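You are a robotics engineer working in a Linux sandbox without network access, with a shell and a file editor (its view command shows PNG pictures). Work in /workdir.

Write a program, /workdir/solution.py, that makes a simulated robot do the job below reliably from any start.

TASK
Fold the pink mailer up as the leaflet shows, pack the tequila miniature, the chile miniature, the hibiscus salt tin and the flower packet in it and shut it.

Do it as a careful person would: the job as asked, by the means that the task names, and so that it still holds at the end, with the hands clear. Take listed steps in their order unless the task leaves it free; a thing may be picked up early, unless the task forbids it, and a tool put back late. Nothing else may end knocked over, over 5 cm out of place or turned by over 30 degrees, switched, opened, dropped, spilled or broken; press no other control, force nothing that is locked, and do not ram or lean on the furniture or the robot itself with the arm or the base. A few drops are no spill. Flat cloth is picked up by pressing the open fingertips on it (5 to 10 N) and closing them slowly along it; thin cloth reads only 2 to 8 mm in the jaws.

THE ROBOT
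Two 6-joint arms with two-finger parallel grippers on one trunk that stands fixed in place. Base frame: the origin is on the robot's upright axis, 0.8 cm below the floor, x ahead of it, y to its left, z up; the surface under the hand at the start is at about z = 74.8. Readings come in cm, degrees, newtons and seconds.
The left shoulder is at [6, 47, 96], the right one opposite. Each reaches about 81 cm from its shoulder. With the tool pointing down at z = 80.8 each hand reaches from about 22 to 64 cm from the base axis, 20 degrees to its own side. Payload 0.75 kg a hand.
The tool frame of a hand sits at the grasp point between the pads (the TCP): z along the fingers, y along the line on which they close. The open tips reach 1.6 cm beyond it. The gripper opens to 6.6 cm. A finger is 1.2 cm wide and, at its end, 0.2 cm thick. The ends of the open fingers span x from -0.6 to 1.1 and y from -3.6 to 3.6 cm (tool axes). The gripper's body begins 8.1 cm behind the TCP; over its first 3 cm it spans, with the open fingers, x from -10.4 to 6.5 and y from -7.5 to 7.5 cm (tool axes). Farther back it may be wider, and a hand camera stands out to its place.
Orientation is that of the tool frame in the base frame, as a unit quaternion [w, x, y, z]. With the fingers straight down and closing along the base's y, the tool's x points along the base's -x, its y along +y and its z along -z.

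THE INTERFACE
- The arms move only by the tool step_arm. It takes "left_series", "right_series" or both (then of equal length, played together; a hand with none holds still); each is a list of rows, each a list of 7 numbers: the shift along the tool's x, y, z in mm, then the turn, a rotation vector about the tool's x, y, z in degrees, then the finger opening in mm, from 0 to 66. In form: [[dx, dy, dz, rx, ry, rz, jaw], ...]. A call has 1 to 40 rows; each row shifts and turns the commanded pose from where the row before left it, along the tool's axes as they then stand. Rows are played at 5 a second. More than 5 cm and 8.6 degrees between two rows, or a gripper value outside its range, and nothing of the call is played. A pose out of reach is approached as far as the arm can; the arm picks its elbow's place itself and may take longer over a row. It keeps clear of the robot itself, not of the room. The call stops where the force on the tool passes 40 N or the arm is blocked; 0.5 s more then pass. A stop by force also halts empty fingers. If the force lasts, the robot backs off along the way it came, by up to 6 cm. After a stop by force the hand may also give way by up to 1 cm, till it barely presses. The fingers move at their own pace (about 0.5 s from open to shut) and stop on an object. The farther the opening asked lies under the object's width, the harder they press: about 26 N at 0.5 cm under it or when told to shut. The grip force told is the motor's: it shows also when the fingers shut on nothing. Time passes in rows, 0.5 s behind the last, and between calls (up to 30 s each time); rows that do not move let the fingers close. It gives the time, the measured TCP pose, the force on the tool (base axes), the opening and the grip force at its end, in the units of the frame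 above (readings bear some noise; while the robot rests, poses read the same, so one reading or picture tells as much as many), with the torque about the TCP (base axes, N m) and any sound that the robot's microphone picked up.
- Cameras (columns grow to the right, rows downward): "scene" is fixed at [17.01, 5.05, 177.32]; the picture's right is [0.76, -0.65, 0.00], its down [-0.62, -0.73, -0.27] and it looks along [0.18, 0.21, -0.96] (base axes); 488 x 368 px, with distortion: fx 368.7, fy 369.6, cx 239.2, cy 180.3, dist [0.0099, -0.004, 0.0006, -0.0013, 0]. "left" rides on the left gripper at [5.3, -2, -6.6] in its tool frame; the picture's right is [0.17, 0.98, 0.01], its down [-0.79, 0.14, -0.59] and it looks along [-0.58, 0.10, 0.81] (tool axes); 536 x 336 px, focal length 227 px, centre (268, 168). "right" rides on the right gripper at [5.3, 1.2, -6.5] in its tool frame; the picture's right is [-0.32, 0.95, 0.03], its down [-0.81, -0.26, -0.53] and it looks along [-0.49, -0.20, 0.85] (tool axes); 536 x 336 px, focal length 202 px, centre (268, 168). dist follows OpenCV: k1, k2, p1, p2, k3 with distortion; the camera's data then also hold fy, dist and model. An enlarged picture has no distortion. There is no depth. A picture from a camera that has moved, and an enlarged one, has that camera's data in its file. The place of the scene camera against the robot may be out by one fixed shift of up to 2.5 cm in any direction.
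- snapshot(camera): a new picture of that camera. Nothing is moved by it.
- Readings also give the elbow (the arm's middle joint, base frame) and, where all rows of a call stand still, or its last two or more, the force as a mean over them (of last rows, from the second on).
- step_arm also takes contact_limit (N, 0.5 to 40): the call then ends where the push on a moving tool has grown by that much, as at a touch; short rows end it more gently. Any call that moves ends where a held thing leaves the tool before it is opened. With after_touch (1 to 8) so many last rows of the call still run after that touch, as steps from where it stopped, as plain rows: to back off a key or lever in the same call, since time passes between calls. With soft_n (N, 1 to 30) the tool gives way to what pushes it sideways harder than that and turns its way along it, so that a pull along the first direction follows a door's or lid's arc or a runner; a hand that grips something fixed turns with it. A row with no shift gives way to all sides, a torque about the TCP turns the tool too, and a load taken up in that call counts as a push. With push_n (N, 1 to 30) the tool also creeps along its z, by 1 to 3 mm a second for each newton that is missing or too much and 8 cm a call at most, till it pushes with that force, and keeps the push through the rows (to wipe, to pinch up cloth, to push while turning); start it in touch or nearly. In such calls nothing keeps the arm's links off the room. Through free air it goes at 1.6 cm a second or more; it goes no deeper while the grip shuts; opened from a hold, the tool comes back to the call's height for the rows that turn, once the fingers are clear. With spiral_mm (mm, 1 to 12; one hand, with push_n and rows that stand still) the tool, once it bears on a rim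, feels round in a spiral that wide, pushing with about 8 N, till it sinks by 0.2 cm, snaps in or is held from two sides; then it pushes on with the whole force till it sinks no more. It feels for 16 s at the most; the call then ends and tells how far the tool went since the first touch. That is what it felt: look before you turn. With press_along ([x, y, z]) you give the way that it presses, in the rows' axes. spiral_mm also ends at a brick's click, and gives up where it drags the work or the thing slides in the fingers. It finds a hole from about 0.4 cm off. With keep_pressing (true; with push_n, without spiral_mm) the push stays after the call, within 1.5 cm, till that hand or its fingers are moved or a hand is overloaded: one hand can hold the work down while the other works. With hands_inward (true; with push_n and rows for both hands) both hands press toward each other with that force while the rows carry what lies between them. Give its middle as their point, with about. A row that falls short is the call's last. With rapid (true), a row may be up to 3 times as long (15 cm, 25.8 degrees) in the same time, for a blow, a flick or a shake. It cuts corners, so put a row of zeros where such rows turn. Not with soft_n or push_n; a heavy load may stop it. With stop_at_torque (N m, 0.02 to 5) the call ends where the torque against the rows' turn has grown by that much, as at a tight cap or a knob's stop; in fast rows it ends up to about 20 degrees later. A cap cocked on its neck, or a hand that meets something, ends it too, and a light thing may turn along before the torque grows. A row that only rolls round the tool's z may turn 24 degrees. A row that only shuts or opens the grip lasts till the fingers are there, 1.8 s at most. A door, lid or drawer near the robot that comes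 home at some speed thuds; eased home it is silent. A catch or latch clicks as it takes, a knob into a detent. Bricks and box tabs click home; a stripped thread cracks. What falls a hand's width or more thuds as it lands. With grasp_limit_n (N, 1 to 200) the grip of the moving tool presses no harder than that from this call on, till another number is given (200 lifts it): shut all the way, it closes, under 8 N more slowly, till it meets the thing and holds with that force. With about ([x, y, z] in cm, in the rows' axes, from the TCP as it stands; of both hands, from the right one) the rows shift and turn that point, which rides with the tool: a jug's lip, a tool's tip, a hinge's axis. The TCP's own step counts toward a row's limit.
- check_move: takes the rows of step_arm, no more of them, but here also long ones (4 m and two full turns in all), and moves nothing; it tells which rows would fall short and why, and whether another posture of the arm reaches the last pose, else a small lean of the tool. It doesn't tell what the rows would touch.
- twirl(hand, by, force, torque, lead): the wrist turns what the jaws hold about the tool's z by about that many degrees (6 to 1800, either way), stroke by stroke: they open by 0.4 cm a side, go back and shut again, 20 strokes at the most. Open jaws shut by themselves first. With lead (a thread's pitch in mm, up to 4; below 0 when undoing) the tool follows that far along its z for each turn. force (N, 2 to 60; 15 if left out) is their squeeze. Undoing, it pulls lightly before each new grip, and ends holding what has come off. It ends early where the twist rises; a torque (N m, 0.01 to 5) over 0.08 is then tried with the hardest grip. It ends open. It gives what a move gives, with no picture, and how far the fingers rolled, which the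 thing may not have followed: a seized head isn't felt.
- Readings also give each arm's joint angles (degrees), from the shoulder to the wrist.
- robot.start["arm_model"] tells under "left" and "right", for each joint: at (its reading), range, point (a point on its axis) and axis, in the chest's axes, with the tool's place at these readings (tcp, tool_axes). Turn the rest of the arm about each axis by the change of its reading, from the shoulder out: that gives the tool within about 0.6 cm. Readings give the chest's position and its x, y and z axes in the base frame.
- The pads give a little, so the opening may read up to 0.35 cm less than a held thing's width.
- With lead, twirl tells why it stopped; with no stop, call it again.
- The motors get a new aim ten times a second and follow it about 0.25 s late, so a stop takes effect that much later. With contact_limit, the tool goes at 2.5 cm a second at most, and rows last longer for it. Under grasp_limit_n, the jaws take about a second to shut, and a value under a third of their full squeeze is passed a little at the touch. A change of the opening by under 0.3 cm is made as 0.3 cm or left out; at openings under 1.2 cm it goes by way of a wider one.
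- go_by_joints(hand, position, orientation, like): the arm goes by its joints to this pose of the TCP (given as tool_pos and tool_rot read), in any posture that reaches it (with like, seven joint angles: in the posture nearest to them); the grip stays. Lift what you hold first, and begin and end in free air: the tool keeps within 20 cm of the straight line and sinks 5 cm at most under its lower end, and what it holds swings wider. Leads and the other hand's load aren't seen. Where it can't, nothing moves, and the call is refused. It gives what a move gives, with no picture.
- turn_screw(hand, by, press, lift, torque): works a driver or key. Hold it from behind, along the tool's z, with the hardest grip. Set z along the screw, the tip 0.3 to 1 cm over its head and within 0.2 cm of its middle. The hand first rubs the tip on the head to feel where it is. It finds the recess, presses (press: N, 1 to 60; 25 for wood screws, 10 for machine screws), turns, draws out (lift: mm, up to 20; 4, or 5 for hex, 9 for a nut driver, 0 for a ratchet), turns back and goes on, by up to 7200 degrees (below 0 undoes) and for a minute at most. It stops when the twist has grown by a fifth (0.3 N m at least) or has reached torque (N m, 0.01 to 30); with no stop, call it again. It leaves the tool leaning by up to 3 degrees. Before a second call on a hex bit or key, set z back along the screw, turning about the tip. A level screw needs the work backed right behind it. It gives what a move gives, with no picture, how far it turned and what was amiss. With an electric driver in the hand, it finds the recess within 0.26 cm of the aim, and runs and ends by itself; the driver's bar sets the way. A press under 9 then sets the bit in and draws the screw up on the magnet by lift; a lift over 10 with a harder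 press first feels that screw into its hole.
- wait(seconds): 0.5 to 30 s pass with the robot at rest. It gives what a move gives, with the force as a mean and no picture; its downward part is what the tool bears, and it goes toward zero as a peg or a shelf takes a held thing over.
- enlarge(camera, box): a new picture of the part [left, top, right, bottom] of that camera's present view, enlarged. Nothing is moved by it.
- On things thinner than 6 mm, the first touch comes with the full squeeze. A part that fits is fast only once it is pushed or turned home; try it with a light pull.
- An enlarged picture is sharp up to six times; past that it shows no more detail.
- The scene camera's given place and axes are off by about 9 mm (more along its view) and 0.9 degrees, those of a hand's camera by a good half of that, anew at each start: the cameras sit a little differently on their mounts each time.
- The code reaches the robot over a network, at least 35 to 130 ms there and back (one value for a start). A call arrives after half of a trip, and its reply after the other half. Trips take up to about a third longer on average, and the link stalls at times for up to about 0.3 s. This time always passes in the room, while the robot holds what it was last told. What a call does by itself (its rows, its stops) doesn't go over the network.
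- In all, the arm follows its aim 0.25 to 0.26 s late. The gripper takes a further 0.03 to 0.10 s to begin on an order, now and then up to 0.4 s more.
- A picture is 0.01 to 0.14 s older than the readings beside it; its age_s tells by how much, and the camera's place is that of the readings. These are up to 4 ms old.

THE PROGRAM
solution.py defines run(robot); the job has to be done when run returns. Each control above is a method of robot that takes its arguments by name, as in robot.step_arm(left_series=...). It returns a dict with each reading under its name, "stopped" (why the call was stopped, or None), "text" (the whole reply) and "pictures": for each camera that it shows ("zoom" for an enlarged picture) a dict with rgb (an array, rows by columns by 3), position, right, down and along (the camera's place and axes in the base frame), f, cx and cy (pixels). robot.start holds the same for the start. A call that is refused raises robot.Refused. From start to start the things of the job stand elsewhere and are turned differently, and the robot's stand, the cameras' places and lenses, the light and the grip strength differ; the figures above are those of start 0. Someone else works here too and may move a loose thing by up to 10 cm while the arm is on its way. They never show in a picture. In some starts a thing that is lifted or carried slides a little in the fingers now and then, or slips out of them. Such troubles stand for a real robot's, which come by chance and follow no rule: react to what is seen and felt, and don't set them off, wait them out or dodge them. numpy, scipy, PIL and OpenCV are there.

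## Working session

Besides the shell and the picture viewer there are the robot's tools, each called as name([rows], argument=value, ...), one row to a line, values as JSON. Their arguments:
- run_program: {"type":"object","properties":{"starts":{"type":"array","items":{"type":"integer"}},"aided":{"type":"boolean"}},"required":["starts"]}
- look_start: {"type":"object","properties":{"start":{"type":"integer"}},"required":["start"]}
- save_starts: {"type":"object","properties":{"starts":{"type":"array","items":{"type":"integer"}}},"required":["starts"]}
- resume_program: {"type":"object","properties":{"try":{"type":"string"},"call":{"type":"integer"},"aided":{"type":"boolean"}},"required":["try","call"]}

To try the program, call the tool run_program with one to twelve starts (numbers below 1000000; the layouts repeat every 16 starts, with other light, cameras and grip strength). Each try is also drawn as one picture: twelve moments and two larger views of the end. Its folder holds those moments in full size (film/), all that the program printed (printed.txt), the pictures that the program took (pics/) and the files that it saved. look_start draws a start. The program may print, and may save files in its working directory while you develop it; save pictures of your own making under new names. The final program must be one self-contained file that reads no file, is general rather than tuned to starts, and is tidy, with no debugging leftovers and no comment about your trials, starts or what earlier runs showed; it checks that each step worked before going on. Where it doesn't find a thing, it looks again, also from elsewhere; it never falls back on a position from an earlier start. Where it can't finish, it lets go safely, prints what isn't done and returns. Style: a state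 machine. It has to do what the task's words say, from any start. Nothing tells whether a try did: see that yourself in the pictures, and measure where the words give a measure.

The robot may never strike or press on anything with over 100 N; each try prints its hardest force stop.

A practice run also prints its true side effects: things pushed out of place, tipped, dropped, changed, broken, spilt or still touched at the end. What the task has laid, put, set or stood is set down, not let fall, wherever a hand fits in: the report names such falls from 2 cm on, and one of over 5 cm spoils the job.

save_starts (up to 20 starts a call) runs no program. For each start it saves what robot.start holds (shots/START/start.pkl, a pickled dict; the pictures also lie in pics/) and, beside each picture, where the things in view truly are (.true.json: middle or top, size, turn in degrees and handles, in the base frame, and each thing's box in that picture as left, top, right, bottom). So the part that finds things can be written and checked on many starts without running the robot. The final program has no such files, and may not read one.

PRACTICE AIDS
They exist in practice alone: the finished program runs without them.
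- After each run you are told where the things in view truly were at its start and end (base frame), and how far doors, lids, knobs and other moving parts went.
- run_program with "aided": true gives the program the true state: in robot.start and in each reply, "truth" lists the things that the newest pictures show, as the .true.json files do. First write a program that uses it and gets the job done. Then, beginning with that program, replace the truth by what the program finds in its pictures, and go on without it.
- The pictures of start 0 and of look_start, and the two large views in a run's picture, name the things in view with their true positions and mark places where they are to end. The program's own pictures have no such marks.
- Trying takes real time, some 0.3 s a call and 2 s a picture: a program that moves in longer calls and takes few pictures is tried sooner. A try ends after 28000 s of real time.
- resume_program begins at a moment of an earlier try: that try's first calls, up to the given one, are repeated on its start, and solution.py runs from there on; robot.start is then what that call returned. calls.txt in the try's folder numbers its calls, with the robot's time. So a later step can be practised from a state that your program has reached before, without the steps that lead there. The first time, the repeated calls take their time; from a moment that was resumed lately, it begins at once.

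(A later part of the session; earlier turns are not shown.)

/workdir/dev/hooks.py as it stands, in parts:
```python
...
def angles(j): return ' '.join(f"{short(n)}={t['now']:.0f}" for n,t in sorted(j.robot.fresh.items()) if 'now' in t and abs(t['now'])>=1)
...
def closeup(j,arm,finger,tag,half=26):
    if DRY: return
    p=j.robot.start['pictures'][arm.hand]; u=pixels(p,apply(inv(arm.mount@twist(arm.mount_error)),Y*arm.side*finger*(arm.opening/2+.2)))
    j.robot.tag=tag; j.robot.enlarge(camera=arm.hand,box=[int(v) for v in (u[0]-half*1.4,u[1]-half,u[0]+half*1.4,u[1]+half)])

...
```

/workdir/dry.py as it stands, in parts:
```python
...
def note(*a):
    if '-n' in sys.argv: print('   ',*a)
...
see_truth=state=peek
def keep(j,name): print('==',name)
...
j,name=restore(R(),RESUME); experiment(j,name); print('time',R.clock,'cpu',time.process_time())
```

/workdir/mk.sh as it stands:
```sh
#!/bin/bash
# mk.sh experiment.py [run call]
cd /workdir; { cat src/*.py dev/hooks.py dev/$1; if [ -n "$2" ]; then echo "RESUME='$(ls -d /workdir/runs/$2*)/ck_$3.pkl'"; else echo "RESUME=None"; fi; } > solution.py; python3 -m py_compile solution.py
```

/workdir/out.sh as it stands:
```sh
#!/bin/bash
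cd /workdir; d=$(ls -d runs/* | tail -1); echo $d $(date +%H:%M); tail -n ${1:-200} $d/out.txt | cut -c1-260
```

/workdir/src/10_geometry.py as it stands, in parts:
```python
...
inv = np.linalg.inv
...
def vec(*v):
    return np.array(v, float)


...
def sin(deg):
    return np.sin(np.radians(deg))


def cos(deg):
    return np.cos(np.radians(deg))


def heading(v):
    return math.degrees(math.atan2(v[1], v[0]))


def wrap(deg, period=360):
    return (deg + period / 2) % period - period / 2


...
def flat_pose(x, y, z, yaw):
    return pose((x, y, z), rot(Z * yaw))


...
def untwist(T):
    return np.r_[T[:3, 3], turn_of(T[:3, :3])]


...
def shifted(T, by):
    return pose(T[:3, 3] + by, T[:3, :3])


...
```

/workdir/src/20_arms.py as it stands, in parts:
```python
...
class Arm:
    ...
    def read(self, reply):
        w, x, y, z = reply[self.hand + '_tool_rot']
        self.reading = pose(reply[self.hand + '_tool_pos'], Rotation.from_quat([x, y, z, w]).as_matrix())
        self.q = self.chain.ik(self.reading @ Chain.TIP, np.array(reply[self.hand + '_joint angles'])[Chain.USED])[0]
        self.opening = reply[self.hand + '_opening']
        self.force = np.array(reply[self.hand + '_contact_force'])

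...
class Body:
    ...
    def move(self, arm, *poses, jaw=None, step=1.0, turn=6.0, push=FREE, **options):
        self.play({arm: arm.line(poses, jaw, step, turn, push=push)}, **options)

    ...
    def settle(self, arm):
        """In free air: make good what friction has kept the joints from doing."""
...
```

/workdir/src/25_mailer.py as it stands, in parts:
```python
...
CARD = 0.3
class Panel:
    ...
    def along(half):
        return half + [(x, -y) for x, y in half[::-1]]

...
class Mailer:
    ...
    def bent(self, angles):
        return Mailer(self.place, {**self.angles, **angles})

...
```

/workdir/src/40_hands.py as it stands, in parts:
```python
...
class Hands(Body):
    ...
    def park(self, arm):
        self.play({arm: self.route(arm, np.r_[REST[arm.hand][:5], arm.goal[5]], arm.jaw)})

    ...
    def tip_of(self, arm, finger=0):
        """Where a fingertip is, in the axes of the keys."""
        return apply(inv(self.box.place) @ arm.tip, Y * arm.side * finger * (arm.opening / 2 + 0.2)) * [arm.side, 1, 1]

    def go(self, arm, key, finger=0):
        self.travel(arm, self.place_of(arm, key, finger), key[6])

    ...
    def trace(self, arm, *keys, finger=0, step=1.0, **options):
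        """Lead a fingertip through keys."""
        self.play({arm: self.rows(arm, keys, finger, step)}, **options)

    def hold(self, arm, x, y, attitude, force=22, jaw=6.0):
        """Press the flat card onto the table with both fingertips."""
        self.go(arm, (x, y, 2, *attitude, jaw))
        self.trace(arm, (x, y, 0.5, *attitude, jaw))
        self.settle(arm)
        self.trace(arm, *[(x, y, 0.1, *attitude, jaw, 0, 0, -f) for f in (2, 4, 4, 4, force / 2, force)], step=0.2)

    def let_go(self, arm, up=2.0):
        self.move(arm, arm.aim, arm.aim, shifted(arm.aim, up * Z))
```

resume_program(try="028_start9", call=90, aided=true)

```text
start 9: the program ran to its end; ended at 229 s after 75 calls; force stops 0; side effects: none; picture: runs/030_start9/film.png
truly, at the start (base frame, cm): pink mailer middle [31.8, 16.8, 74.4], turned -39.0 degrees; tequila miniature middle [22.1, 50.1, 75.2], turned 34.0 degrees; pink mailer inside top [32.1, 17.1, 74.5], turned -39.0 degrees; chile miniature middle [27.6, -9.7, 75.2], turned -47.0 degrees; hibiscus salt tin middle [40.2, 48.9, 75.1], turned 177.0 degrees; flower packet middle [42.7, -13.9, 75.2], turned -4.0 degrees; pink mailer front wall middle [26.2, 9.8, 74.4], turned to 0.0 degrees (shut 90.0, open 0.0); pink mailer right front ear middle [35.7, 2.3, 74.4], turned to -0.0 degrees (shut 90.0, open 0.0); pink mailer right outer wall middle [41.9, 8.7, 74.4], turned to -0.0 degrees (shut 90.0, open 0.0); pink mailer right wall top middle [44.5, 6.6, 74.4], turned to 0.0 degrees (shut 90.0, open 0.0); pink mailer left front ear middle [16.8, 17.5, 74.4], turned to -0.0 degrees (shut 90.0, open 0.0); pink mailer right inner wall middle [47.1, 4.5, 74.4], turned to 0.0 degrees (shut 90.0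, open 0.0); pink mailer left lid wing middle [34.5, 37.5, 74.4], turned to 0.0 degrees (shut 90.0, open 0.0); pink mailer left back ear middle [27.9, 31.2, 74.4], turned to 0.0 degrees (shut 90.0, open 0.0); pink mailer left outer wall middle [21.8, 24.8, 74.4], turned to -0.0 degrees (shut 90.0, open 0.0); pink mailer back wall middle [37.4, 23.7, 74.4], turned to -0.0 degrees (shut 90.0, open 0.0)
truly, at the end (base frame, cm): pink mailer middle [36.5, 17.1, 74.4], turned 10.0 degrees; tequila miniature middle [22.1, 50.1, 75.2], turned 34.0 degrees; pink mailer inside top [36.4, 17.5, 74.5], turned 10.0 degrees; chile miniature middle [27.6, -9.7, 75.2], turned -47.0 degrees; hibiscus salt tin middle [40.2, 48.9, 75.1], turned 176.0 degrees; flower packet middle [42.7, -13.9, 75.2], turned -4.0 degrees; pink mailer tuck flap middle [32.1, 42.9, 74.4], turned to 0.4 degrees (shut 90.0, open 0.0); pink mailer lid middle [33.5, 34.6, 74.4], turned to 0.2 degrees (shut 90.0, open 0.0); pink mailer right lid wing middle [44.3, 36.5, 74.4], turned to -0.0 degrees (shut 90.0, open 0.0); pink mailer left lid wing middle [22.7, 32.9, 74.4], turned to 1.2 degrees (shut 90.0, open 0.0); pink mailer back wall middle [35.0, 25.9, 74.4], turned to -0.1 degrees (shut 90.0, open 0.0); pink mailer right back ear middle [47.0, 27.8, 74.4], turned to 0.3 degrees (shut 90.0, open 0.0); vodka bottle middle [44.0, -48.4, 92.4], turned -101.0 degrees; pink mailer left back ear middle [23.1, 23.8, 74.4], turned to 1.2 degrees (shut 90.0, open 0.0); pink mailer right outer wall middle [49.2, 19.2, 74.4], turned to 0.1 degrees (shut 90.0, open 0.0); pink mailer left outer wall middle [23.8, 15.0, 74.4], turned to 0.1 degrees (shut 90.0, open 0.0)
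truly, parts that move: pink mailer front wall turns from 90 (shut) to 0 (open) degrees: 0 at the start, 0 to 0.1 on the way, 0.1 at the end; pink mailer right front ear turns from 90 (shut) to 0 (open) degrees: -0 at the start, -0 to -0 on the way, 0 at the end; pink mailer right outer wall turns from 90 (shut) to 0 (open) degrees: -0 at the start, -0 to 0.1 on the way, 0.1 at the end; pink mailer right wall top turns from 90 (shut) to 0 (open) degrees: 0 at the start, 0 to 0 on the way, -0 at the end; pink mailer left front ear turns from 90 (shut) to 0 (open) degrees: -0 at the start, -0 to -0 on the way, 0 at the end; pink mailer right inner wall turns from 90 (shut) to 0 (open) degrees: 0 at the start, 0 to 0 on the way, -0 at the end; pink mailer left lid wing turns from 90 (shut) to 0 (open) degrees: 0 at the start, 0 to 1.2 on the way, 1.2 at the end; pink mailer left back ear turns from 90 (shut) to 0 (open) degrees: 0 at the start, 0 to 1.2 on the way, 1.2 at the end
```

```bash
cd /workdir && ./out.sh 50; ./sheet.py last slot 3 400
```

```text
runs/030_start9 02:31
-9.27 [-9.19  3.36 -0.25]
-9.17 [-9.13  3.24 -0.24]
-9.37 [-9.43  3.17  0.04]
-9.22 [-9.22  3.23 -0.26]
-9.32 [-9.19  3.1  -0.25]
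-9.27 [-9.26  3.11 -0.25]
-9.12 [-9.05  3.22 -0.27]
-9.42 [-9.45  2.93  0.07]
-9.27 [-9.13  3.12 -0.25]
-9.2 [-9.01  3.03 -0.26]
-9.35 [-9.48  3.08  0.05]
[147 197s] see: l [9.3 3.2 1.2] e[-0.1  0.1 -0.6] |  | [35.3, 7.0, 74.4] -9.0 0
[-9.31  3.13 -0.25]
0.0 [-9.29  3.14 -0.21]
[154 210s] carried: l [ 5.6  1.7 -0.2] e[ 0.2  0.4 -0.2] |  | [32.6, 12.5, 74.4] -48.0 0
(33, 12, -50) [ 33.17  12.06  74.44   0.     0.   -48.51] [-9.21  3.22 -0.2 ] 0.0
[157 214s] carried: l [ 8.3  8.  -0.2] e[ 0.  -0.1 -0.2] |  | [34.8, 8.5, 74.4] -1.0 0
(35.5, 8, 0) [35.33  8.08 74.44  0.    0.   -1.02] [-9.23  3.2  -0.18] 0.0
[159 217s] carried: l [ 8.7  0.7 -0.2] e[-0.2  0.5 -0.2] |  | [34.3, 5.9, 74.4] 0.0 0
(35, 5, 0) [34.81  5.47 74.44  0.    0.   -0.  ] [-9.25  3.19 -0.18] 0.04
[163 224s] see: l [9.1 3.2 0.9] e[-0.3  0.5 -1.2] |  | [34.1, 5.9, 75.1] 0.0 2
[165 229s] see: l [-0.4 37.8 30.5] e[-0.   0.1 -0. ] | LBE=1 LLW=1 | [36.5, 17.1, 74.4] 10.0 0
=== back at call 165, 229s, cpu 1
/workdir/runs/030_start9 9
```

```bash
cd /workdir && cat > dev/x9.py <<'E'
def tap(j,a,x,y,roll,F=4):
    K=lambda z,F=0:(x,y,z,0,90,roll,0,0,0,-F)
    j.trace(a,K(.9),K(.4),step=.4); j.settle(a); j.trace(a,K(.2),K(-.1,F/2),K(-.1,F),step=.3); p=j.tip_of(a); return p
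def carry(j,a,to):
    B=j.box.place; turn=wrap(to[2]-heading(B[:3,0])); G=inv(B)@shifted(a.tip,.25*Z)
    j.move(a,*[flat_pose(*(B[:2,3]+(vec(*to[:2])-B[:2,3])*t),B[2,3],heading(B[:3,0])+turn*t)@G for t in np.linspace(0,1,9)],step=1.2,turn=4)
    see_truth(j,'carried'); note(to,untwist(j.box.place),j.tip_of(a),a.opening)
def experiment(j,name):
    L,R=j.arms
    j.go(L,(9.25,3.1,2,0,90,-90,0))
    for x in (9.25,9.1,9.4,9.2,9.3):
        p=tap(j,L,x,3.1,-90); note(p)
        if p[2]<-.08: break
    carry(j,L,(35,6,-15)); j.hold(R,7,-4,(80,55,0),jaw=4)
    j.let_go(L); j.let_go(R); j.park(L); see_truth(j); j.hold(R,0,3,(85,55,0)); see_truth(j); keep(j,'tuck')
    A=L; e=vec(0,29.2,0)
    for el,F,jaw in ((70,8,0),(70,8,0),(60,8,0),(60,8,0),(50,8,0),(50,8,0),(80,8,3),(80,6,3),(60,6,0)):
        K=lambda y,z,fy=0,fz=0:(*(e+[0,-y,z]),270,el,-90,jaw,0,-fy,-fz); f=1 if jaw else 0
        out=[]
        def show(t): out.extend([t,(j.tip_of(A,f)-e)[1:]*[-1,1]])
        j.go(A,K(-.6,2),f); j.trace(A,K(-.5,.3),finger=f); j.settle(A); j.trace(A,K(-.5,-.25),finger=f,step=.2); show('down')
        j.trace(A,K(0,-.25,F*.7,2),finger=f); show('edge')
        j.trace(A,K(0,-.25,F*.7,7),finger=f); show('seat')
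        j.trace(A,K(0.15,1.5,F),finger=f,step=.6); show('up'); closeup(j,A,f,'up')
        note(el,F,jaw,*out,angles(j))
        j.trace(A,K(-1,1.5),K(-1,2.5),K(1,2.5),K(1,-.1),K(1,-.1),K(1,1),finger=f); see_truth(j)
E
./mk.sh x9.py 028 90; ./dry.py -q | tail -25
```

```text
== tuck
experiment:809 travel l n=79 [  15   23  118 -164  -39   -7] q5 2
experiment:809 travel l n=62 [  1  28 117  42  48 139] q5 2
time 136.39999999999998 cpu 9.764110738
```

```bash
cd /workdir && sed -i "s/    see_truth(j,'carried')/    j.box=j.box.moved(flat_pose(*to[:2],B[2,3],to[2])); see_truth(j,'carried')/; s/270,el,-90,jaw,0,-fy,-fz); f=1 if/270,el,90,jaw,0,-fy,-fz); f=-1 if/" dev/x9.py; ./mk.sh x9.py 028 90; ./dry.py | grep -v trace | tail -25
```

```text
experiment:798 travel l n=17 [ 59  30 104   0  46 140]
carry:794 move l n=9 [ 59  32 106   0  42 134]
hold:658 travel r n=16 [ 51  42  90  31  16 -41]
let_go:664 move l n=4 [ 59  29 106   0  45 134]
let_go:664 move r n=4 [ 51  42  90  30  16 -41]
experiment:803 park l n=17 [  8 -15 105   0  88 134]
hold:658 travel r n=6 [ 60  49  75  15  22 -23]
== tuck
experiment:809 travel l n=22 [  8  29 111  28  47 -28]
experiment:809 travel l n=1 [  8  29 111  28  47 -28]
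experiment:809 travel l n=2 [  3  32 109  38  53 -39]
experiment:809 travel l n=1 [  3  32 109  38  53 -39]
experiment:809 travel l n=2 [ -2  36 107  45  60 -48]
experiment:809 travel l n=1 [ -2  36 107  45  60 -48]
experiment:809 travel l n=7 [ 15  27 111  15  43 -11]
experiment:809 travel l n=1 [ 15  27 111  15  43 -11]
experiment:809 travel l n=6 [  3  32 109  38  53 -39]
time 112.39999999999996 cpu 0.978659089
```

resume_program(try="028_start9", call=90, aided=true)

```text
start 9: the program ran to its end; ended at 276 s after 134 calls; force stops 0; side effects: kit box is still touched; picture: runs/031_start9/film.png
truly, at the start (base frame, cm): pink mailer middle [31.8, 16.8, 74.4], turned -39.0 degrees; tequila miniature middle [22.1, 50.1, 75.2], turned 34.0 degrees; pink mailer inside top [32.1, 17.1, 74.5], turned -39.0 degrees; chile miniature middle [27.6, -9.7, 75.2], turned -47.0 degrees; hibiscus salt tin middle [40.2, 48.9, 75.1], turned 177.0 degrees; flower packet middle [42.7, -13.9, 75.2], turned -4.0 degrees; pink mailer front wall middle [26.2, 9.8, 74.4], turned to 0.0 degrees (shut 90.0, open 0.0); pink mailer right front ear middle [35.7, 2.3, 74.4], turned to -0.0 degrees (shut 90.0, open 0.0); pink mailer right outer wall middle [41.9, 8.7, 74.4], turned to -0.0 degrees (shut 90.0, open 0.0); pink mailer right wall top middle [44.5, 6.6, 74.4], turned to 0.0 degrees (shut 90.0, open 0.0); pink mailer left front ear middle [16.8, 17.5, 74.4], turned to -0.0 degrees (shut 90.0, open 0.0); pink mailer right inner wall middle [47.1, 4.5, 74.4], turned to 0.0 degrees (shut 90.0, open 0.0); pink mailer left lid wing middle [34.5, 37.5, 74.4], turned to 0.0 degrees (shut 90.0, open 0.0); pink mailer left back ear middle [27.9, 31.2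, 74.4], turned to 0.0 degrees (shut 90.0, open 0.0); pink mailer left outer wall middle [21.8, 24.8, 74.4], turned to -0.0 degrees (shut 90.0, open 0.0); pink mailer back wall middle [37.4, 23.7, 74.4], turned to -0.0 degrees (shut 90.0, open 0.0)
truly, at the end (base frame, cm): pink mailer middle [35.1, 6.9, 74.4], turned -10.0 degrees; tequila miniature middle [22.1, 50.1, 75.2], turned 34.0 degrees; pink mailer inside top [35.2, 7.3, 74.5], turned -10.0 degrees; chile miniature middle [27.6, -9.7, 75.2], turned -47.0 degrees; hibiscus salt tin middle [40.2, 48.9, 75.1], turned 177.0 degrees; flower packet middle [42.7, -13.9, 75.2], turned -4.0 degrees; pink mailer tuck flap middle [39.5, 32.7, 74.4], turned to 0.4 degrees (shut 90.0, open 0.0); pink mailer back wall middle [36.6, 15.7, 74.4], turned to -0.0 degrees (shut 90.0, open 0.0); pink mailer lid middle [38.1, 24.4, 74.4], turned to 0.0 degrees (shut 90.0, open 0.0); pink mailer front wall middle [33.6, -1.9, 74.4], turned to 0.0 degrees (shut 90.0, open 0.0); pink mailer left outer wall middle [22.4, 9.0, 74.4], turned to 0.0 degrees (shut 90.0, open 0.0); pink mailer right outer wall middle [47.8, 4.7, 74.4], turned to 0.0 degrees (shut 90.0, open 0.0); pink mailer left back ear middle [24.7, 17.6, 74.4], turned to 0.0 degrees (shut 90.0, open 0.0); pink mailer right back ear middle [48.5, 13.5, 74.4], turned to 0.0 degrees (shut 90.0, open 0.0); pink mailer right lid wing middle [48.9, 22.6, 74.4], turned to 0.1 degrees (shut 90.0, open 0.0); pink mailer left lid wing middle [27.3, 26.3, 74.4], turned to 0.1 degrees (shut 90.0, open 0.0)
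truly, parts that move: pink mailer front wall turns from 90 (shut) to 0 (open) degrees: 0 at the start, 0 to 0 on the way, 0 at the end; pink mailer right front ear turns from 90 (shut) to 0 (open) degrees: -0 at the start, -0 to -0 on the way, 0 at the end; pink mailer right outer wall turns from 90 (shut) to 0 (open) degrees: -0 at the start, -0 to 0.1 on the way, 0 at the end; pink mailer right wall top turns from 90 (shut) to 0 (open) degrees: 0 at the start, 0 to 0 on the way, -0 at the end; pink mailer left front ear turns from 90 (shut) to 0 (open) degrees: -0 at the start, -0 to -0 on the way, 0 at the end; pink mailer right inner wall turns from 90 (shut) to 0 (open) degrees: 0 at the start, 0 to 0 on the way, -0 at the end; pink mailer left lid wing turns from 90 (shut) to 0 (open) degrees: 0 at the start, 0 to 0.1 on the way, 0.1 at the end; pink mailer left back ear turns from 90 (shut) to 0 (open) degrees: 0 at the start, 0 to 0 on the way, 0 at the end
```

```bash
cd /workdir && ./out.sh 50 | grep -v 'see:' ; ./sheet.py last up 5 300
```

```text
runs/031_start9 02:37
[9.4  3.34 0.05]
[ 9.11  3.27 -0.25]
[103 150s] carried: l [-9.   3.5 -0.2] e[ 0.1  0.3 -0.2] |  | [35.0, 6.9, 74.4] -10.0 0
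(35, 6, -15) [ 35.57   6.48  74.44   0.     0.   -10.13] [ 9.17  3.73 -0.18] 0.0
=== tuck at call 119, 173s, cpu 1
70 8 0 down [-0.32 -0.12] edge [ 0.08 -0.17] seat [ 0.09 -0.18] up [0.19 1.6 ] BW=2 LID=3
70 8 0 down [-0.31 -0.02] edge [ 0.06 -0.07] seat [ 0.07 -0.15] up [0.13 1.5 ] BW=2 LID=3
60 8 0 down [-0.38  0.01] edge [0.14 0.05] seat [0.14 0.06] up [2.29 1.76] 
60 8 0 down [-0.36 -0.05] edge [ 0.07 -0.1 ] seat [ 0.07 -0.18] up [0.13 1.63] BW=2 LID=4
50 8 0 down [-0.34 -0.05] edge [ 0.06 -0.11] seat [ 0.06 -0.15] up [2.38 1.64] 
50 8 0 down [-0.38  0.07] edge [0.19 0.08] seat [0.21 0.08] up [2.43 1.75] 
80 8 3 down [-0.33 -0.06] edge [ 0.03 -0.14] seat [ 0.01 -0.23] up [0.07 1.59] BW=2 LID=3
80 6 3 down [-0.41 -0.19] edge [ 0.   -0.21] seat [-0.   -0.25] up [0.07 1.45] BW=2 LID=3
60 6 0 down [-0.43 -0.07] edge [ 0.04 -0.16] seat [ 0.04 -0.16] up [0.14 1.64] BW=2 LID=3
/workdir/runs/031_start9 21
```

```bash
cd /workdir && cat >> src/40_hands.py <<'E'

    def scoop(self, arm, edge, azimuth, roll, jaw, elevation, force=9, height=1.5):
        """Lift a flat edge by pushing on it with a fingertip; tells whether the edge came along."""
        way, finger = vec(cos(azimuth), sin(azimuth), 0), -np.sign(roll) * (jaw > 0)

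        def key(inward, z, push=0, press=0):
            return (*(vec(*edge, z) + inward * way), azimuth, elevation, roll, jaw, *(push * way - press * Z))

        def tip():
            p = self.tip_of(arm, finger) - vec(*edge, 0)
            return vec(p @ way, p[2])

        self.go(arm, key(-0.6, 2), finger)
        self.trace(arm, key(-0.55, 0.4), finger=finger)
        self.settle(arm)
        self.trace(arm, key(-0.55, -0.2), key(-0.55, -0.3, 0, 3), finger=finger, step=0.2)
        a = tip()
        self.trace(arm, key(-0.2, -0.3, 0.4 * force, 2), key(0, -0.3, 0.7 * force, 2), key(0, -0.3, 0.7 * force, 2), key(0, -0.3, 0.7 * force, 7), finger=finger)
        b = tip()
        self.trace(arm, key(0.15, height, force), finger=finger, step=0.6)
        note('scoop', a, b, tip())
        return tip()[0] < 0.8

    def arc(self, crease, azimuth, angle, radius, lift=0.35):
        """A point on the outer face of a panel that turns about a crease on the table, toward azimuth."""
        way = vec(cos(azimuth), sin(azimuth), 0)
        return vec(*crease, -CARD / 2) + (radius * sin(angle) - lift * cos(angle)) * Z - (radius * cos(angle) + lift * sin(angle)) * way
E
cat > dev/x10.py <<'E'
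def step(j,tag,angles,cams=('scene',)):
    j.box=j.box.bent(angles); see_truth(j,tag,cams)
def experiment(j,name):
    L,R=j.arms
    j.let_go(R); j.hold(R,11,-4.3,(105,52,0),jaw=5); see_truth(j)
    x=-3
    assert j.scoop(L,(x,29.2),270,90,0,72,7)
    j.trace(L,(x,29.05,1.5,270,72,90,0,0,-7,0),(x,28.6,4,265,48,90,0,0,-3,0),(x,26.5,5,255,32,90,0)); step(j,'under',{'back wall':10,'lid':10},('scene','right'))
    j.trace(L,(x,26.5,5,255,32,90,0),(-1,18,7,250,30,90,0)); step(j,'mid',{'back wall':25,'lid':15},('scene','right'))
    j.trace(L,(-1,18,7,250,30,90,0),(0,11,6,255,28,90,0)); step(j,'deep',{'back wall':50,'lid':15},('scene','left'))
    K=lambda a,el,r=4.8,F=0:(*j.arc((0,5.9),270,a,r),265,el,90,0,0,-F*sin(a),F*cos(a))
    j.trace(L,(0,11,6,255,28,90,0),K(70,28,5.3),K(90,35,F=2)); step(j,'90',{'back wall':90,'lid':10},('scene','left'))
    j.trace(L,K(90,35,F=2),K(105,42,F=2.5),K(120,50,F=3)); step(j,'120',{'back wall':120,'lid':10},('scene','left'))
    j.let_go(R,1); j.move(R,shifted(R.aim,j.box.place[:3,:3]@vec(9,-7,2))); j.park(R); step(j,'free',{},('scene','left'))
    j.trace(L,K(120,50,F=3),K(140,60,F=3.5),K(160,70,F=4),K(180,75,F=8),step=.6); step(j,'180',{'back wall':175,'lid':0},('scene','left'))
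    j.trace(L,K(180,75),K(150,65),K(120,50),K(95,38),K(80,32),(0,12,5,265,30,90,0),step=.8); step(j,'rest',{'back wall':90,'lid':0},('scene','left'))
    j.park(L); step(j,'parked',{},('scene',)); keep(j,'front')
E
./mk.sh x10.py 031 119; ./dry.py | tail -25
```

```text
let_go:664 move r n=4 [ 59  51  72  22  25 -33]
hold:658 travel r n=8 [ 40  54  67  46  45 -84]
hold:659 trace r n=2 [ 40  55  67  47  44 -86]
hold:661 trace r n=8 [ 40  56  67  47  44 -86]
scoop:677 travel l n=21 [  7  29 109  26  46 -22]
scoop:678 trace l n=2 [  7  31 109  27  43 -23]
scoop:680 trace l n=5 [  7  32 109  27  43 -24]
scoop:682 trace l n=4 [  8  32 110  27  42 -23]
scoop:684 trace l n=4 [  8  30 110  26  45 -21]
experiment:823 trace l n=8 [ -5  35 117  73  62 -58]
experiment:824 trace l n=10 [  8  28 129  93  56 -63] mailer:rail -0.3@9
experiment:825 trace l n=9 [ 19  32 126 101  55 -65] mailer:motor -3.6@8
experiment:827 trace l n=7 [ 27  34 116  89  49 -53] mailer:rail -1.7@4
experiment:828 trace l n=5 [ 36  31 111  68  37 -26] mailer:fing -0.1@4
let_go:664 move r n=3 [ 40  55  67  46  44 -85] mailer:brkt -0.1@0
experiment:829 move r n=12 [ 28  56  61  43  55 -90] mailer:brkt 0.6@0
experiment:829 park r n=18 [ 52 -15 100   0  88 -90]
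experiment:830 trace l n=10 [48 39 94 18 39 30] mailer:fing -1.1@8
experiment:831 trace l n=21 [ 17  35 119  86  58 -60]
experiment:832 park l n=17 [  8 -15 105   0  88 -60]
== front
time 47.6 cpu 0.796212359
```

resume_program(try="031_start9", call=119, aided=true)

```text
start 9: the program ran to its end; ended at 225 s after 42 calls; force stops 0; side effects: none; picture: runs/032_start9/film.png
truly, at the start (base frame, cm): pink mailer middle [31.8, 16.8, 74.4], turned -39.0 degrees; tequila miniature middle [22.1, 50.1, 75.2], turned 34.0 degrees; pink mailer inside top [32.1, 17.1, 74.5], turned -39.0 degrees; chile miniature middle [27.6, -9.7, 75.2], turned -47.0 degrees; hibiscus salt tin middle [40.2, 48.9, 75.1], turned 177.0 degrees; flower packet middle [42.7, -13.9, 75.2], turned -4.0 degrees; pink mailer front wall middle [26.2, 9.8, 74.4], turned to 0.0 degrees (shut 90.0, open 0.0); pink mailer right front ear middle [35.7, 2.3, 74.4], turned to -0.0 degrees (shut 90.0, open 0.0); pink mailer right outer wall middle [41.9, 8.7, 74.4], turned to -0.0 degrees (shut 90.0, open 0.0); pink mailer right wall top middle [44.5, 6.6, 74.4], turned to 0.0 degrees (shut 90.0, open 0.0); pink mailer left front ear middle [16.8, 17.5, 74.4], turned to -0.0 degrees (shut 90.0, open 0.0); pink mailer right inner wall middle [47.1, 4.5, 74.4], turned to 0.0 degrees (shut 90.0, open 0.0); pink mailer left lid wing middle [34.5, 37.5, 74.4], turned to 0.0 degrees (shut 90.0, open 0.0); pink mailer left back ear middle [27.9, 31.2, 74.4], turned to 0.0 degrees (shut 90.0, open 0.0); pink mailer left outer wall middle [21.8, 24.8, 74.4], turned to -0.0 degrees (shut 90.0, open 0.0); pink mailer back wall middle [37.4, 23.7, 74.4], turned to -0.0 degrees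 (shut 90.0, open 0.0)
truly, at the end (base frame, cm): pink mailer middle [35.3, 6.9, 74.4], turned -9.0 degrees; tequila miniature middle [22.1, 50.1, 75.2], turned 34.0 degrees; pink mailer inside top [35.4, 7.3, 74.5], turned -9.0 degrees; chile miniature middle [27.6, -9.7, 75.2], turned -47.0 degrees; hibiscus salt tin middle [40.2, 48.9, 75.1], turned 177.0 degrees; flower packet middle [42.7, -13.9, 75.2], turned -4.0 degrees; pink mailer tuck flap middle [39.5, 32.7, 74.4], turned to 1.0 degrees (shut 90.0, open 0.0); pink mailer left lid wing middle [27.3, 26.2, 74.4], turned to 0.0 degrees (shut 90.0, open 0.0); pink mailer lid middle [38.1, 24.4, 74.4], turned to 0.0 degrees (shut 90.0, open 0.0); vodka bottle middle [44.0, -48.4, 92.4], turned -101.0 degrees; pink mailer right lid wing middle [49.0, 22.8, 74.4], turned to 0.0 degrees (shut 90.0, open 0.0); pink mailer left back ear middle [24.8, 17.5, 74.4], turned to 0.0 degrees (shut 90.0, open 0.0); pink mailer left front ear middle [22.0, 0.1, 74.4], turned to 0.0 degrees (shut 90.0, open 0.0); pink mailer front wall middle [33.9, -1.9, 74.4], turned to 0.0 degrees (shut 90.0, open 0.0); pink mailer back wall middle [36.7, 15.7, 74.4], turned to -0.0 degrees (shut 90.0, open 0.0); dry vermouth bottle middle [58.1, -50.0, 112.9], turned -136.0 degrees
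truly, parts that move: pink mailer front wall turns from 90 (shut) to 0 (open) degrees: 0 at the start, 0 to 0 on the way, 0 at the end; pink mailer right front ear turns from 90 (shut) to 0 (open) degrees: -0 at the start, -0 to -0 on the way, 0 at the end; pink mailer right outer wall turns from 90 (shut) to 0 (open) degrees: -0 at the start, -0 to -0 on the way, 0 at the end; pink mailer right wall top turns from 90 (shut) to 0 (open) degrees: 0 at the start, 0 to 0 on the way, 0 at the end; pink mailer left front ear turns from 90 (shut) to 0 (open) degrees: -0 at the start, -0 to -0 on the way, 0 at the end; pink mailer right inner wall turns from 90 (shut) to 0 (open) degrees: 0 at the start, 0 to 0 on the way, 0 at the end; pink mailer left lid wing turns from 90 (shut) to 0 (open) degrees: 0 at the start, 0 to 0 on the way, 0 at the end; pink mailer left back ear turns from 90 (shut) to 0 (open) degrees: 0 at the start, 0 to 0 on the way, 0 at the end
```

```bash
cd /workdir && ./out.sh 50 | grep -v 'see:' ; ./sheet.py last scene 4 380
```

```text
runs/032_start9 02:39
scoop [-0.43 -0.19] [-0.44 -0.2 ] [0.24 1.44]
[136 195s] under: l [ 3.3 26.4  5.4] e[ 0.3 -0.1  0.4] r [11.  -4.4  0.4] e[0.1 0.2 0.3] | TF=1 | [35.2, 7.1, 74.4] -9.0 0
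[139 198s] mid: l [ 1.2 18.   7.3] e[ 0.2 -0.   0.3] r [11.  -4.4  0.4] e[0.1 0.2 0.3] | TF=1 | [35.2, 7.1, 74.4] -9.0 0
[142 200s] deep: l [-0.  11.2  6. ] e[-0.   0.2  0. ] r [11.  -4.4  0.4] e[0.1 0.2 0.3] |  | [35.2, 7.1, 74.4] -9.0 0
[145 203s] 90: l [-0.5  6.   4.5] e[-0.5 -0.3 -0.2] r [11.  -4.4  0.4] e[0.1 0.2 0.3] |  | [35.2, 7.1, 74.4] -9.0 0
[148 204s] 120: l [-0.7  3.6  3.9] e[-0.7 -0.2 -0.3] r [11.  -4.4  0.4] e[0.1 0.2 0.3] |  | [35.2, 7.1, 74.4] -9.0 0
[153 213s] free: l [-0.7  3.6  3.9] e[-0.7 -0.2 -0.3] r [ -5.8 -31.5  33.6] e[-0.  -0.3  0.3] |  | [35.2, 7.1, 74.4] -9.0 0
[156 216s] 180: l [-0.3  1.8  0.1] e[-0.3  0.7 -0.1] r [ -5.8 -31.6  33.6] e[ 0.  -0.4  0.3] |  | [35.3, 7.0, 74.4] -9.0 0
[159 221s] rest: l [ 0.2 12.   5.3] e[ 0.2 -0.   0.3] r [ -5.8 -31.5  33.6] e[ 0.  -0.5  0.3] | TF=1 | [35.3, 6.9, 74.4] -9.0 0
[161 225s] parked: l [-7.7 35.9 30.2] e[-0.2 -0.2 -0.3] r [ -6.  -31.4  33.6] e[ 0.  -0.5  0.3] | TF=1 | [35.3, 6.9, 74.4] -9.0 0
=== front at call 161, 225s, cpu 1
/workdir/runs/032_start9 18
```

View /workdir/v/a.png

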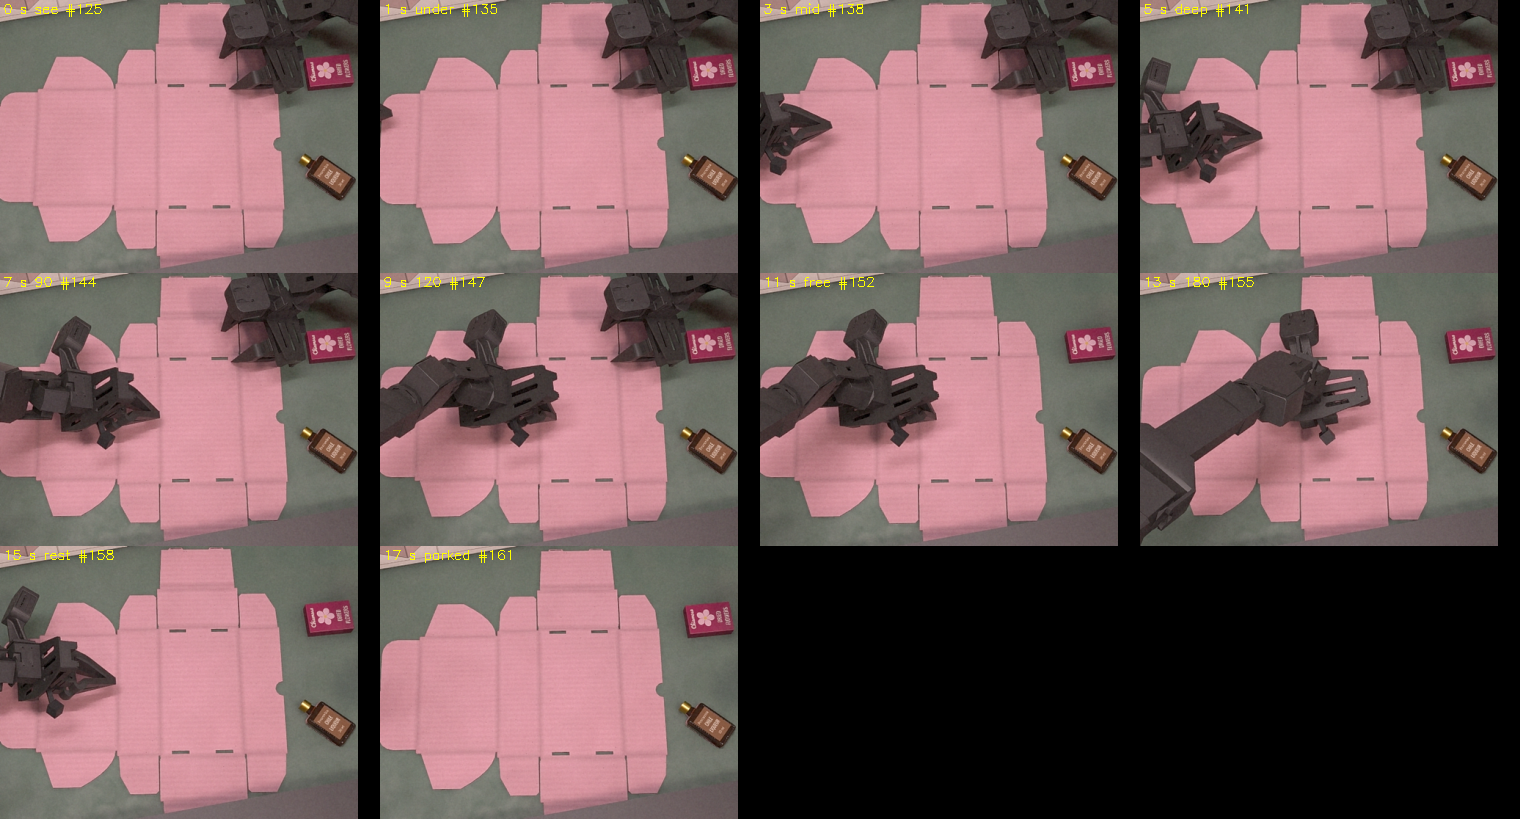

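```bash
cd /workdir && python3 - <<'E'
s=open('src/40_hands.py').read()
a=s.index("        self.trace(arm, key(-0.55, -0.2), key(-0.55, -0.3, 0, 3)"); b=s.index("    def arc(")
s=s[:a]+'''        for depth in (-0.25, -0.4, -0.55):
            self.trace(arm, key(-0.5, depth), finger=finger, step=0.2)
            note('  land', tip())
            if tip()[1] < -0.1:
                break
        for ease in (0, 0.1, 0.2, 0.3):
            self.trace(arm, key(0, depth + ease, 5 + 8 * ease, 2), finger=finger)
            note('  edge', tip())
            if tip()[0] > -0.15:
                break
        self.trace(arm, key(0, depth, 5, 7), finger=finger)
        note('  seat', tip())
        self.trace(arm, key(0.05, depth, force, 4), key(0.15, height, force), finger=finger, step=0.6)
        note('  up', tip())
        return tip()[0] < 0.8

'''+s[b:]
open('src/40_hands.py','w').write(s)
s=open('dev/x10.py').read()
s=s.replace("(x,28.6,4,265,48,90,0,0,-3,0),(x,26.5,5,255,32,90,0));","(x,28.8,2.5,270,55,90,0,0,-7,0),(x,28,4,265,32,90,0,0,-7,0),(x,26.5,5,255,32,90,0));")
s=s.replace("    j.trace(L,(x,26.5,5,255,32,90,0),(-1","    assert j.box.angles['back wall']>3\n    j.trace(L,(x,26.5,5,255,32,90,0),(-1")
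open('dev/x10.py','w').write(s)
E
./mk.sh x10.py 031 119
```

```text
(no output)
```

resume_program(try="031_start9", call=119, aided=true)

```text
start 9: the program ran to its end; ended at 197 s after 19 calls; force stops 0; side effects: kit box is still touched; kit box right side is still touched; picture: runs/033_start9/film.png
truly, at the start (base frame, cm): pink mailer middle [31.8, 16.8, 74.4], turned -39.0 degrees; tequila miniature middle [22.1, 50.1, 75.2], turned 34.0 degrees; pink mailer inside top [32.1, 17.1, 74.5], turned -39.0 degrees; chile miniature middle [27.6, -9.7, 75.2], turned -47.0 degrees; hibiscus salt tin middle [40.2, 48.9, 75.1], turned 177.0 degrees; flower packet middle [42.7, -13.9, 75.2], turned -4.0 degrees; pink mailer front wall middle [26.2, 9.8, 74.4], turned to 0.0 degrees (shut 90.0, open 0.0); pink mailer right front ear middle [35.7, 2.3, 74.4], turned to -0.0 degrees (shut 90.0, open 0.0); pink mailer right outer wall middle [41.9, 8.7, 74.4], turned to -0.0 degrees (shut 90.0, open 0.0); pink mailer right wall top middle [44.5, 6.6, 74.4], turned to 0.0 degrees (shut 90.0, open 0.0); pink mailer left front ear middle [16.8, 17.5, 74.4], turned to -0.0 degrees (shut 90.0, open 0.0); pink mailer right inner wall middle [47.1, 4.5, 74.4], turned to 0.0 degrees (shut 90.0, open 0.0); pink mailer left lid wing middle [34.5, 37.5, 74.4], turned to 0.0 degrees (shut 90.0, open 0.0); pink mailer left back ear middle [27.9, 31.2, 74.4], turned to 0.0 degrees (shut 90.0, open 0.0); pink mailer left outer wall middle [21.8, 24.8, 74.4], turned to -0.0 degrees (shut 90.0, open 0.0); pink mailer back wall middle [37.4, 23.7, 74.4], turned to -0.0 degrees (shut 90.0, open 0.0)
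truly, at the end (base frame, cm): pink mailer middle [35.2, 7.1, 74.4], turned -9.0 degrees; tequila miniature middle [22.1, 50.1, 75.2], turned 34.0 degrees; pink mailer inside top [35.2, 7.5, 74.5], turned -9.0 degrees; chile miniature middle [27.6, -9.7, 75.2], turned -47.0 degrees; hibiscus salt tin middle [40.2, 48.9, 75.1], turned 177.0 degrees; flower packet middle [42.7, -13.9, 75.2], turned -4.0 degrees; pink mailer right front ear middle [45.8, -3.5, 74.4], turned to 0.0 degrees (shut 90.0, open 0.0); pink mailer right outer wall middle [47.9, 5.1, 74.4], turned to 0.0 degrees (shut 90.0, open 0.0); pink mailer tuck flap middle [39.1, 32.9, 74.5], turned to 1.0 degrees (shut 90.0, open 0.0); pink mailer right wall top middle [51.3, 4.6, 74.4], turned to 0.0 degrees (shut 90.0, open 0.0); pink mailer right inner wall middle [54.5, 4.1, 74.4], turned to -0.0 degrees (shut 90.0, open 0.0); pink mailer front wall middle [33.8, -1.7, 74.4], turned to 0.0 degrees (shut 90.0, open 0.0); pink mailer lid middle [37.8, 24.6, 74.4], turned to 0.2 degrees (shut 90.0, open 0.0); pink mailer right lid wing middle [48.7, 23.1, 74.4], turned to 0.0 degrees (shut 90.0, open 0.0); pink mailer right back ear middle [48.5, 14.0, 74.4], turned to 0.0 degrees (shut 90.0, open 0.0); pink mailer back wall middle [36.5, 15.9, 74.4], turned to -0.0 degrees (shut 90.0, open 0.0)
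truly, parts that move: pink mailer front wall turns from 90 (shut) to 0 (open) degrees: 0 at the start, 0 to 0 on the way, 0 at the end; pink mailer right front ear turns from 90 (shut) to 0 (open) degrees: -0 at the start, -0 to -0 on the way, 0 at the end; pink mailer right outer wall turns from 90 (shut) to 0 (open) degrees: -0 at the start, -0 to -0 on the way, 0 at the end; pink mailer right wall top turns from 90 (shut) to 0 (open) degrees: 0 at the start, 0 to 0 on the way, 0 at the end; pink mailer left front ear turns from 90 (shut) to 0 (open) degrees: -0 at the start, -0 to -0 on the way, 0 at the end; pink mailer right inner wall turns from 90 (shut) to 0 (open) degrees: 0 at the start, 0 to 0 on the way, -0 at the end; pink mailer left lid wing turns from 90 (shut) to 0 (open) degrees: 0 at the start, 0 to 0 on the way, 0 at the end; pink mailer left back ear turns from 90 (shut) to 0 (open) degrees: 0 at the start, 0 to 0 on the way, 0 at the end
```

```bash
cd /workdir && ./out.sh 50 | grep -v 'see:' ; ./sheet.py last scene 5 300
```

```text
runs/033_start9 02:41
  land [-0.42  0.1 ]
  land [-0.46 -0.14]
  edge [ 0.04 -0.21]
  seat [ 0.05 -0.21]
  up [0.25 1.47]
[138 197s] under: l [ 3.1 26.1  5.1] e[ 0.1 -0.4  0.1] r [10.8 -4.3  0.4] e[-0.   0.3  0.3] | TF=1 | [35.2, 7.1, 74.4] -9.0 0
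Traceback (most recent call last):
  File "solution.py", line 793, in run
    robot.job=j; experiment(j,name)
                 ~~~~~~~~~~^^^^^^^^
  File "solution.py", line 832, in experiment
    assert j.box.angles['back wall']>3
           ^^^^^^^^^^^^^^^^^^^^^^^^^^^
AssertionError

/workdir/runs/033_start9 3
```

```bash
cd /workdir && cat > dev/x11.py <<'E'
def experiment(j,name):
    L,R=j.arms; x=-3
    for F,jaw in ((7,0),(11,0),(9,3)):
        f=-1 if jaw else 0
        j.scoop(L,(x,29.2),270,90,jaw,72 if not jaw else 80,F); closeup(j,L,f,'up'); note(angles(j))
        for y,z,el in ((29,2,62),(28.8,2.5,54),(28.6,3,46),(28.3,3.5,38),(28,4,30)):
            j.trace(L,(x,y,z,270,el,90,jaw,0,-F,0),finger=f); closeup(j,L,f,'up'); note(el,j.tip_of(L,f),angles(j))
        j.trace(L,(x,31,4,270,40,90,0),(x,31,7,270,60,90,0),(x,28,5,270,60,90,0),(x,28,-.1,270,60,90,0),(x,28,1.5,270,60,90,0)); see_truth(j)
E
./mk.sh x11.py 031 119
```

```text
(no output)
```

resume_program(try="031_start9", call=119, aided=true)

```text
start 9: the program ran to its end; ended at 225 s after 54 calls; force stops 1, the hardest at 40 N; side effects: kit box is still touched; picture: runs/034_start9/film.png
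truly, at the start (base frame, cm): pink mailer middle [31.8, 16.8, 74.4], turned -39.0 degrees; tequila miniature middle [22.1, 50.1, 75.2], turned 34.0 degrees; pink mailer inside top [32.1, 17.1, 74.5], turned -39.0 degrees; chile miniature middle [27.6, -9.7, 75.2], turned -47.0 degrees; hibiscus salt tin middle [40.2, 48.9, 75.1], turned 177.0 degrees; flower packet middle [42.7, -13.9, 75.2], turned -4.0 degrees; pink mailer front wall middle [26.2, 9.8, 74.4], turned to 0.0 degrees (shut 90.0, open 0.0); pink mailer right front ear middle [35.7, 2.3, 74.4], turned to -0.0 degrees (shut 90.0, open 0.0); pink mailer right outer wall middle [41.9, 8.7, 74.4], turned to -0.0 degrees (shut 90.0, open 0.0); pink mailer right wall top middle [44.5, 6.6, 74.4], turned to 0.0 degrees (shut 90.0, open 0.0); pink mailer left front ear middle [16.8, 17.5, 74.4], turned to -0.0 degrees (shut 90.0, open 0.0); pink mailer right inner wall middle [47.1, 4.5, 74.4], turned to 0.0 degrees (shut 90.0, open 0.0); pink mailer left lid wing middle [34.5, 37.5, 74.4], turned to 0.0 degrees (shut 90.0, open 0.0); pink mailer left back ear middle [27.9, 31.2, 74.4], turned to 0.0 degrees (shut 90.0, open 0.0); pink mailer left outer wall middle [21.8, 24.8, 74.4], turned to -0.0 degrees (shut 90.0, open 0.0); pink mailer back wall middle [37.4, 23.7, 74.4], turned to -0.0 degrees (shut 90.0, open 0.0)
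truly, at the end (base frame, cm): pink mailer middle [35.1, 6.6, 74.4], turned -10.0 degrees; tequila miniature middle [22.1, 50.1, 75.2], turned 34.0 degrees; pink mailer inside top [35.1, 7.0, 74.5], turned -10.0 degrees; chile miniature middle [27.6, -9.7, 75.2], turned -47.0 degrees; hibiscus salt tin middle [40.2, 48.9, 75.1], turned 177.0 degrees; flower packet middle [42.7, -13.9, 75.2], turned -4.0 degrees; pink mailer tuck flap middle [39.7, 32.4, 74.4], turned to 1.2 degrees (shut 90.0, open 0.0); pink mailer back wall middle [36.7, 15.4, 74.4], turned to 0.1 degrees (shut 90.0, open 0.0); pink mailer front wall middle [33.5, -2.2, 74.4], turned to 0.1 degrees (shut 90.0, open 0.0); pink mailer lid middle [38.2, 24.1, 74.4], turned to -0.1 degrees (shut 90.0, open 0.0); pink mailer left outer wall middle [22.4, 8.9, 74.4], turned to 0.4 degrees (shut 90.0, open 0.0); pink mailer right outer wall middle [47.8, 4.3, 74.4], turned to 0.1 degrees (shut 90.0, open 0.0); pink mailer left back ear middle [24.7, 17.4, 74.4], turned to 0.0 degrees (shut 90.0, open 0.0); pink mailer right lid wing middle [49.0, 22.2, 74.4], turned to 0.0 degrees (shut 90.0, open 0.0); pink mailer right back ear middle [48.5, 13.1, 74.4], turned to 0.0 degrees (shut 90.0, open 0.0); pink mailer left wall top middle [19.0, 9.5, 74.4], turned to 0.0 degrees (shut 90.0, open 0.0)
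truly, parts that move: pink mailer front wall turns from 90 (shut) to 0 (open) degrees: 0 at the start, 0 to 0.1 on the way, 0.1 at the end; pink mailer right front ear turns from 90 (shut) to 0 (open) degrees: -0 at the start, -0 to -0 on the way, -0 at the end; pink mailer right outer wall turns from 90 (shut) to 0 (open) degrees: -0 at the start, -0 to 0.1 on the way, 0.1 at the end; pink mailer right wall top turns from 90 (shut) to 0 (open) degrees: 0 at the start, 0 to 0 on the way, -0 at the end; pink mailer left front ear turns from 90 (shut) to 0 (open) degrees: -0 at the start, -0 to -0 on the way, 0 at the end; pink mailer right inner wall turns from 90 (shut) to 0 (open) degrees: 0 at the start, 0 to 0 on the way, 0 at the end; pink mailer left lid wing turns from 90 (shut) to 0 (open) degrees: 0 at the start, 0 to 0 on the way, 0 at the end; pink mailer left back ear turns from 90 (shut) to 0 (open) degrees: 0 at the start, 0 to 0 on the way, 0 at the end
```

```bash
cd /workdir && ./out.sh 50 | grep -v 'see:\|land' ; ./sheet.py last up 6 240
```

```text
runs/034_start9 02:42
  edge [ 0.07 -0.18]
  seat [ 0.08 -0.19]
  up [0.17 1.59]
BW=2 LID=3
62 [-3.11 28.91  2.39] BW=3 LID=5
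54 [-3.1  28.84  2.93] BW=3 LID=6 TF=2
46 [-2.64 26.68  3.49] TF=1
38 [-2.68 26.24  3.97] TF=1
30 [-2.68 25.95  4.42] TF=1
  edge [ 0.07 -0.18]
  seat [ 0.08 -0.17]
  up [0.17 1.68]
BW=2 LID=4 TF=1
62 [-3.05 28.68  2.37] BW=2 LID=6 TF=1
54 [-3.03 28.55  2.98] BW=2 LID=8 TF=2
46 [-3.04 28.45  3.37] BW=2 LID=9 TF=4
38 [-3.05 28.26  4.  ] BW=2 LID=10 TF=6
30 [-2.96 26.72  4.53] BW=8 LID=11 TF=5
  edge [-0.01 -0.15]
  seat [-0.02 -0.21]
  up [0.04 1.41]
BW=2 LID=3
   >> 173 stopped in row 4 (right hand): the force on the tool passed its limit at 40 N (the readings are from after the stop); the commanded pose is now the measured one
Traceback (most recent call last):
  File "solution.py", line 793, in run
    robot.job=j; experiment(j,name)
                 ~~~~~~~~~~^^^^^^^^
  File "solution.py", line 830, in experiment
    j.trace(L,(x,y,z,270,el,90,jaw,0,-F,0),finger=f); closeup(j,L,f,'up'); note(el,j.tip_of(L,f),angles(j))
    ~~~~~~~^^^^^^^^^^^^^^^^^^^^^^^^^^^^^^^^^^^^^^^^^
  File "solution.py", line 654, in trace
    self.play({arm: self.rows(arm, keys, finger, step)}, **options)
    ~~~~~~~~~^^^^^^^^^^^^^^^^^^^^^^^^^^^^^^^^^^^^^^^^^^^^^^^^^^^^^^
  File "solution.py", line 278, in play
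    raise Trouble(reply['stopped'])
<run_path>.Trouble: stopped in row 4 (right hand): the force on the tool passed its limit at 40 N (the readings are from after the stop); the commanded pose is now the measured one

/workdir/runs/034_start9 15
```

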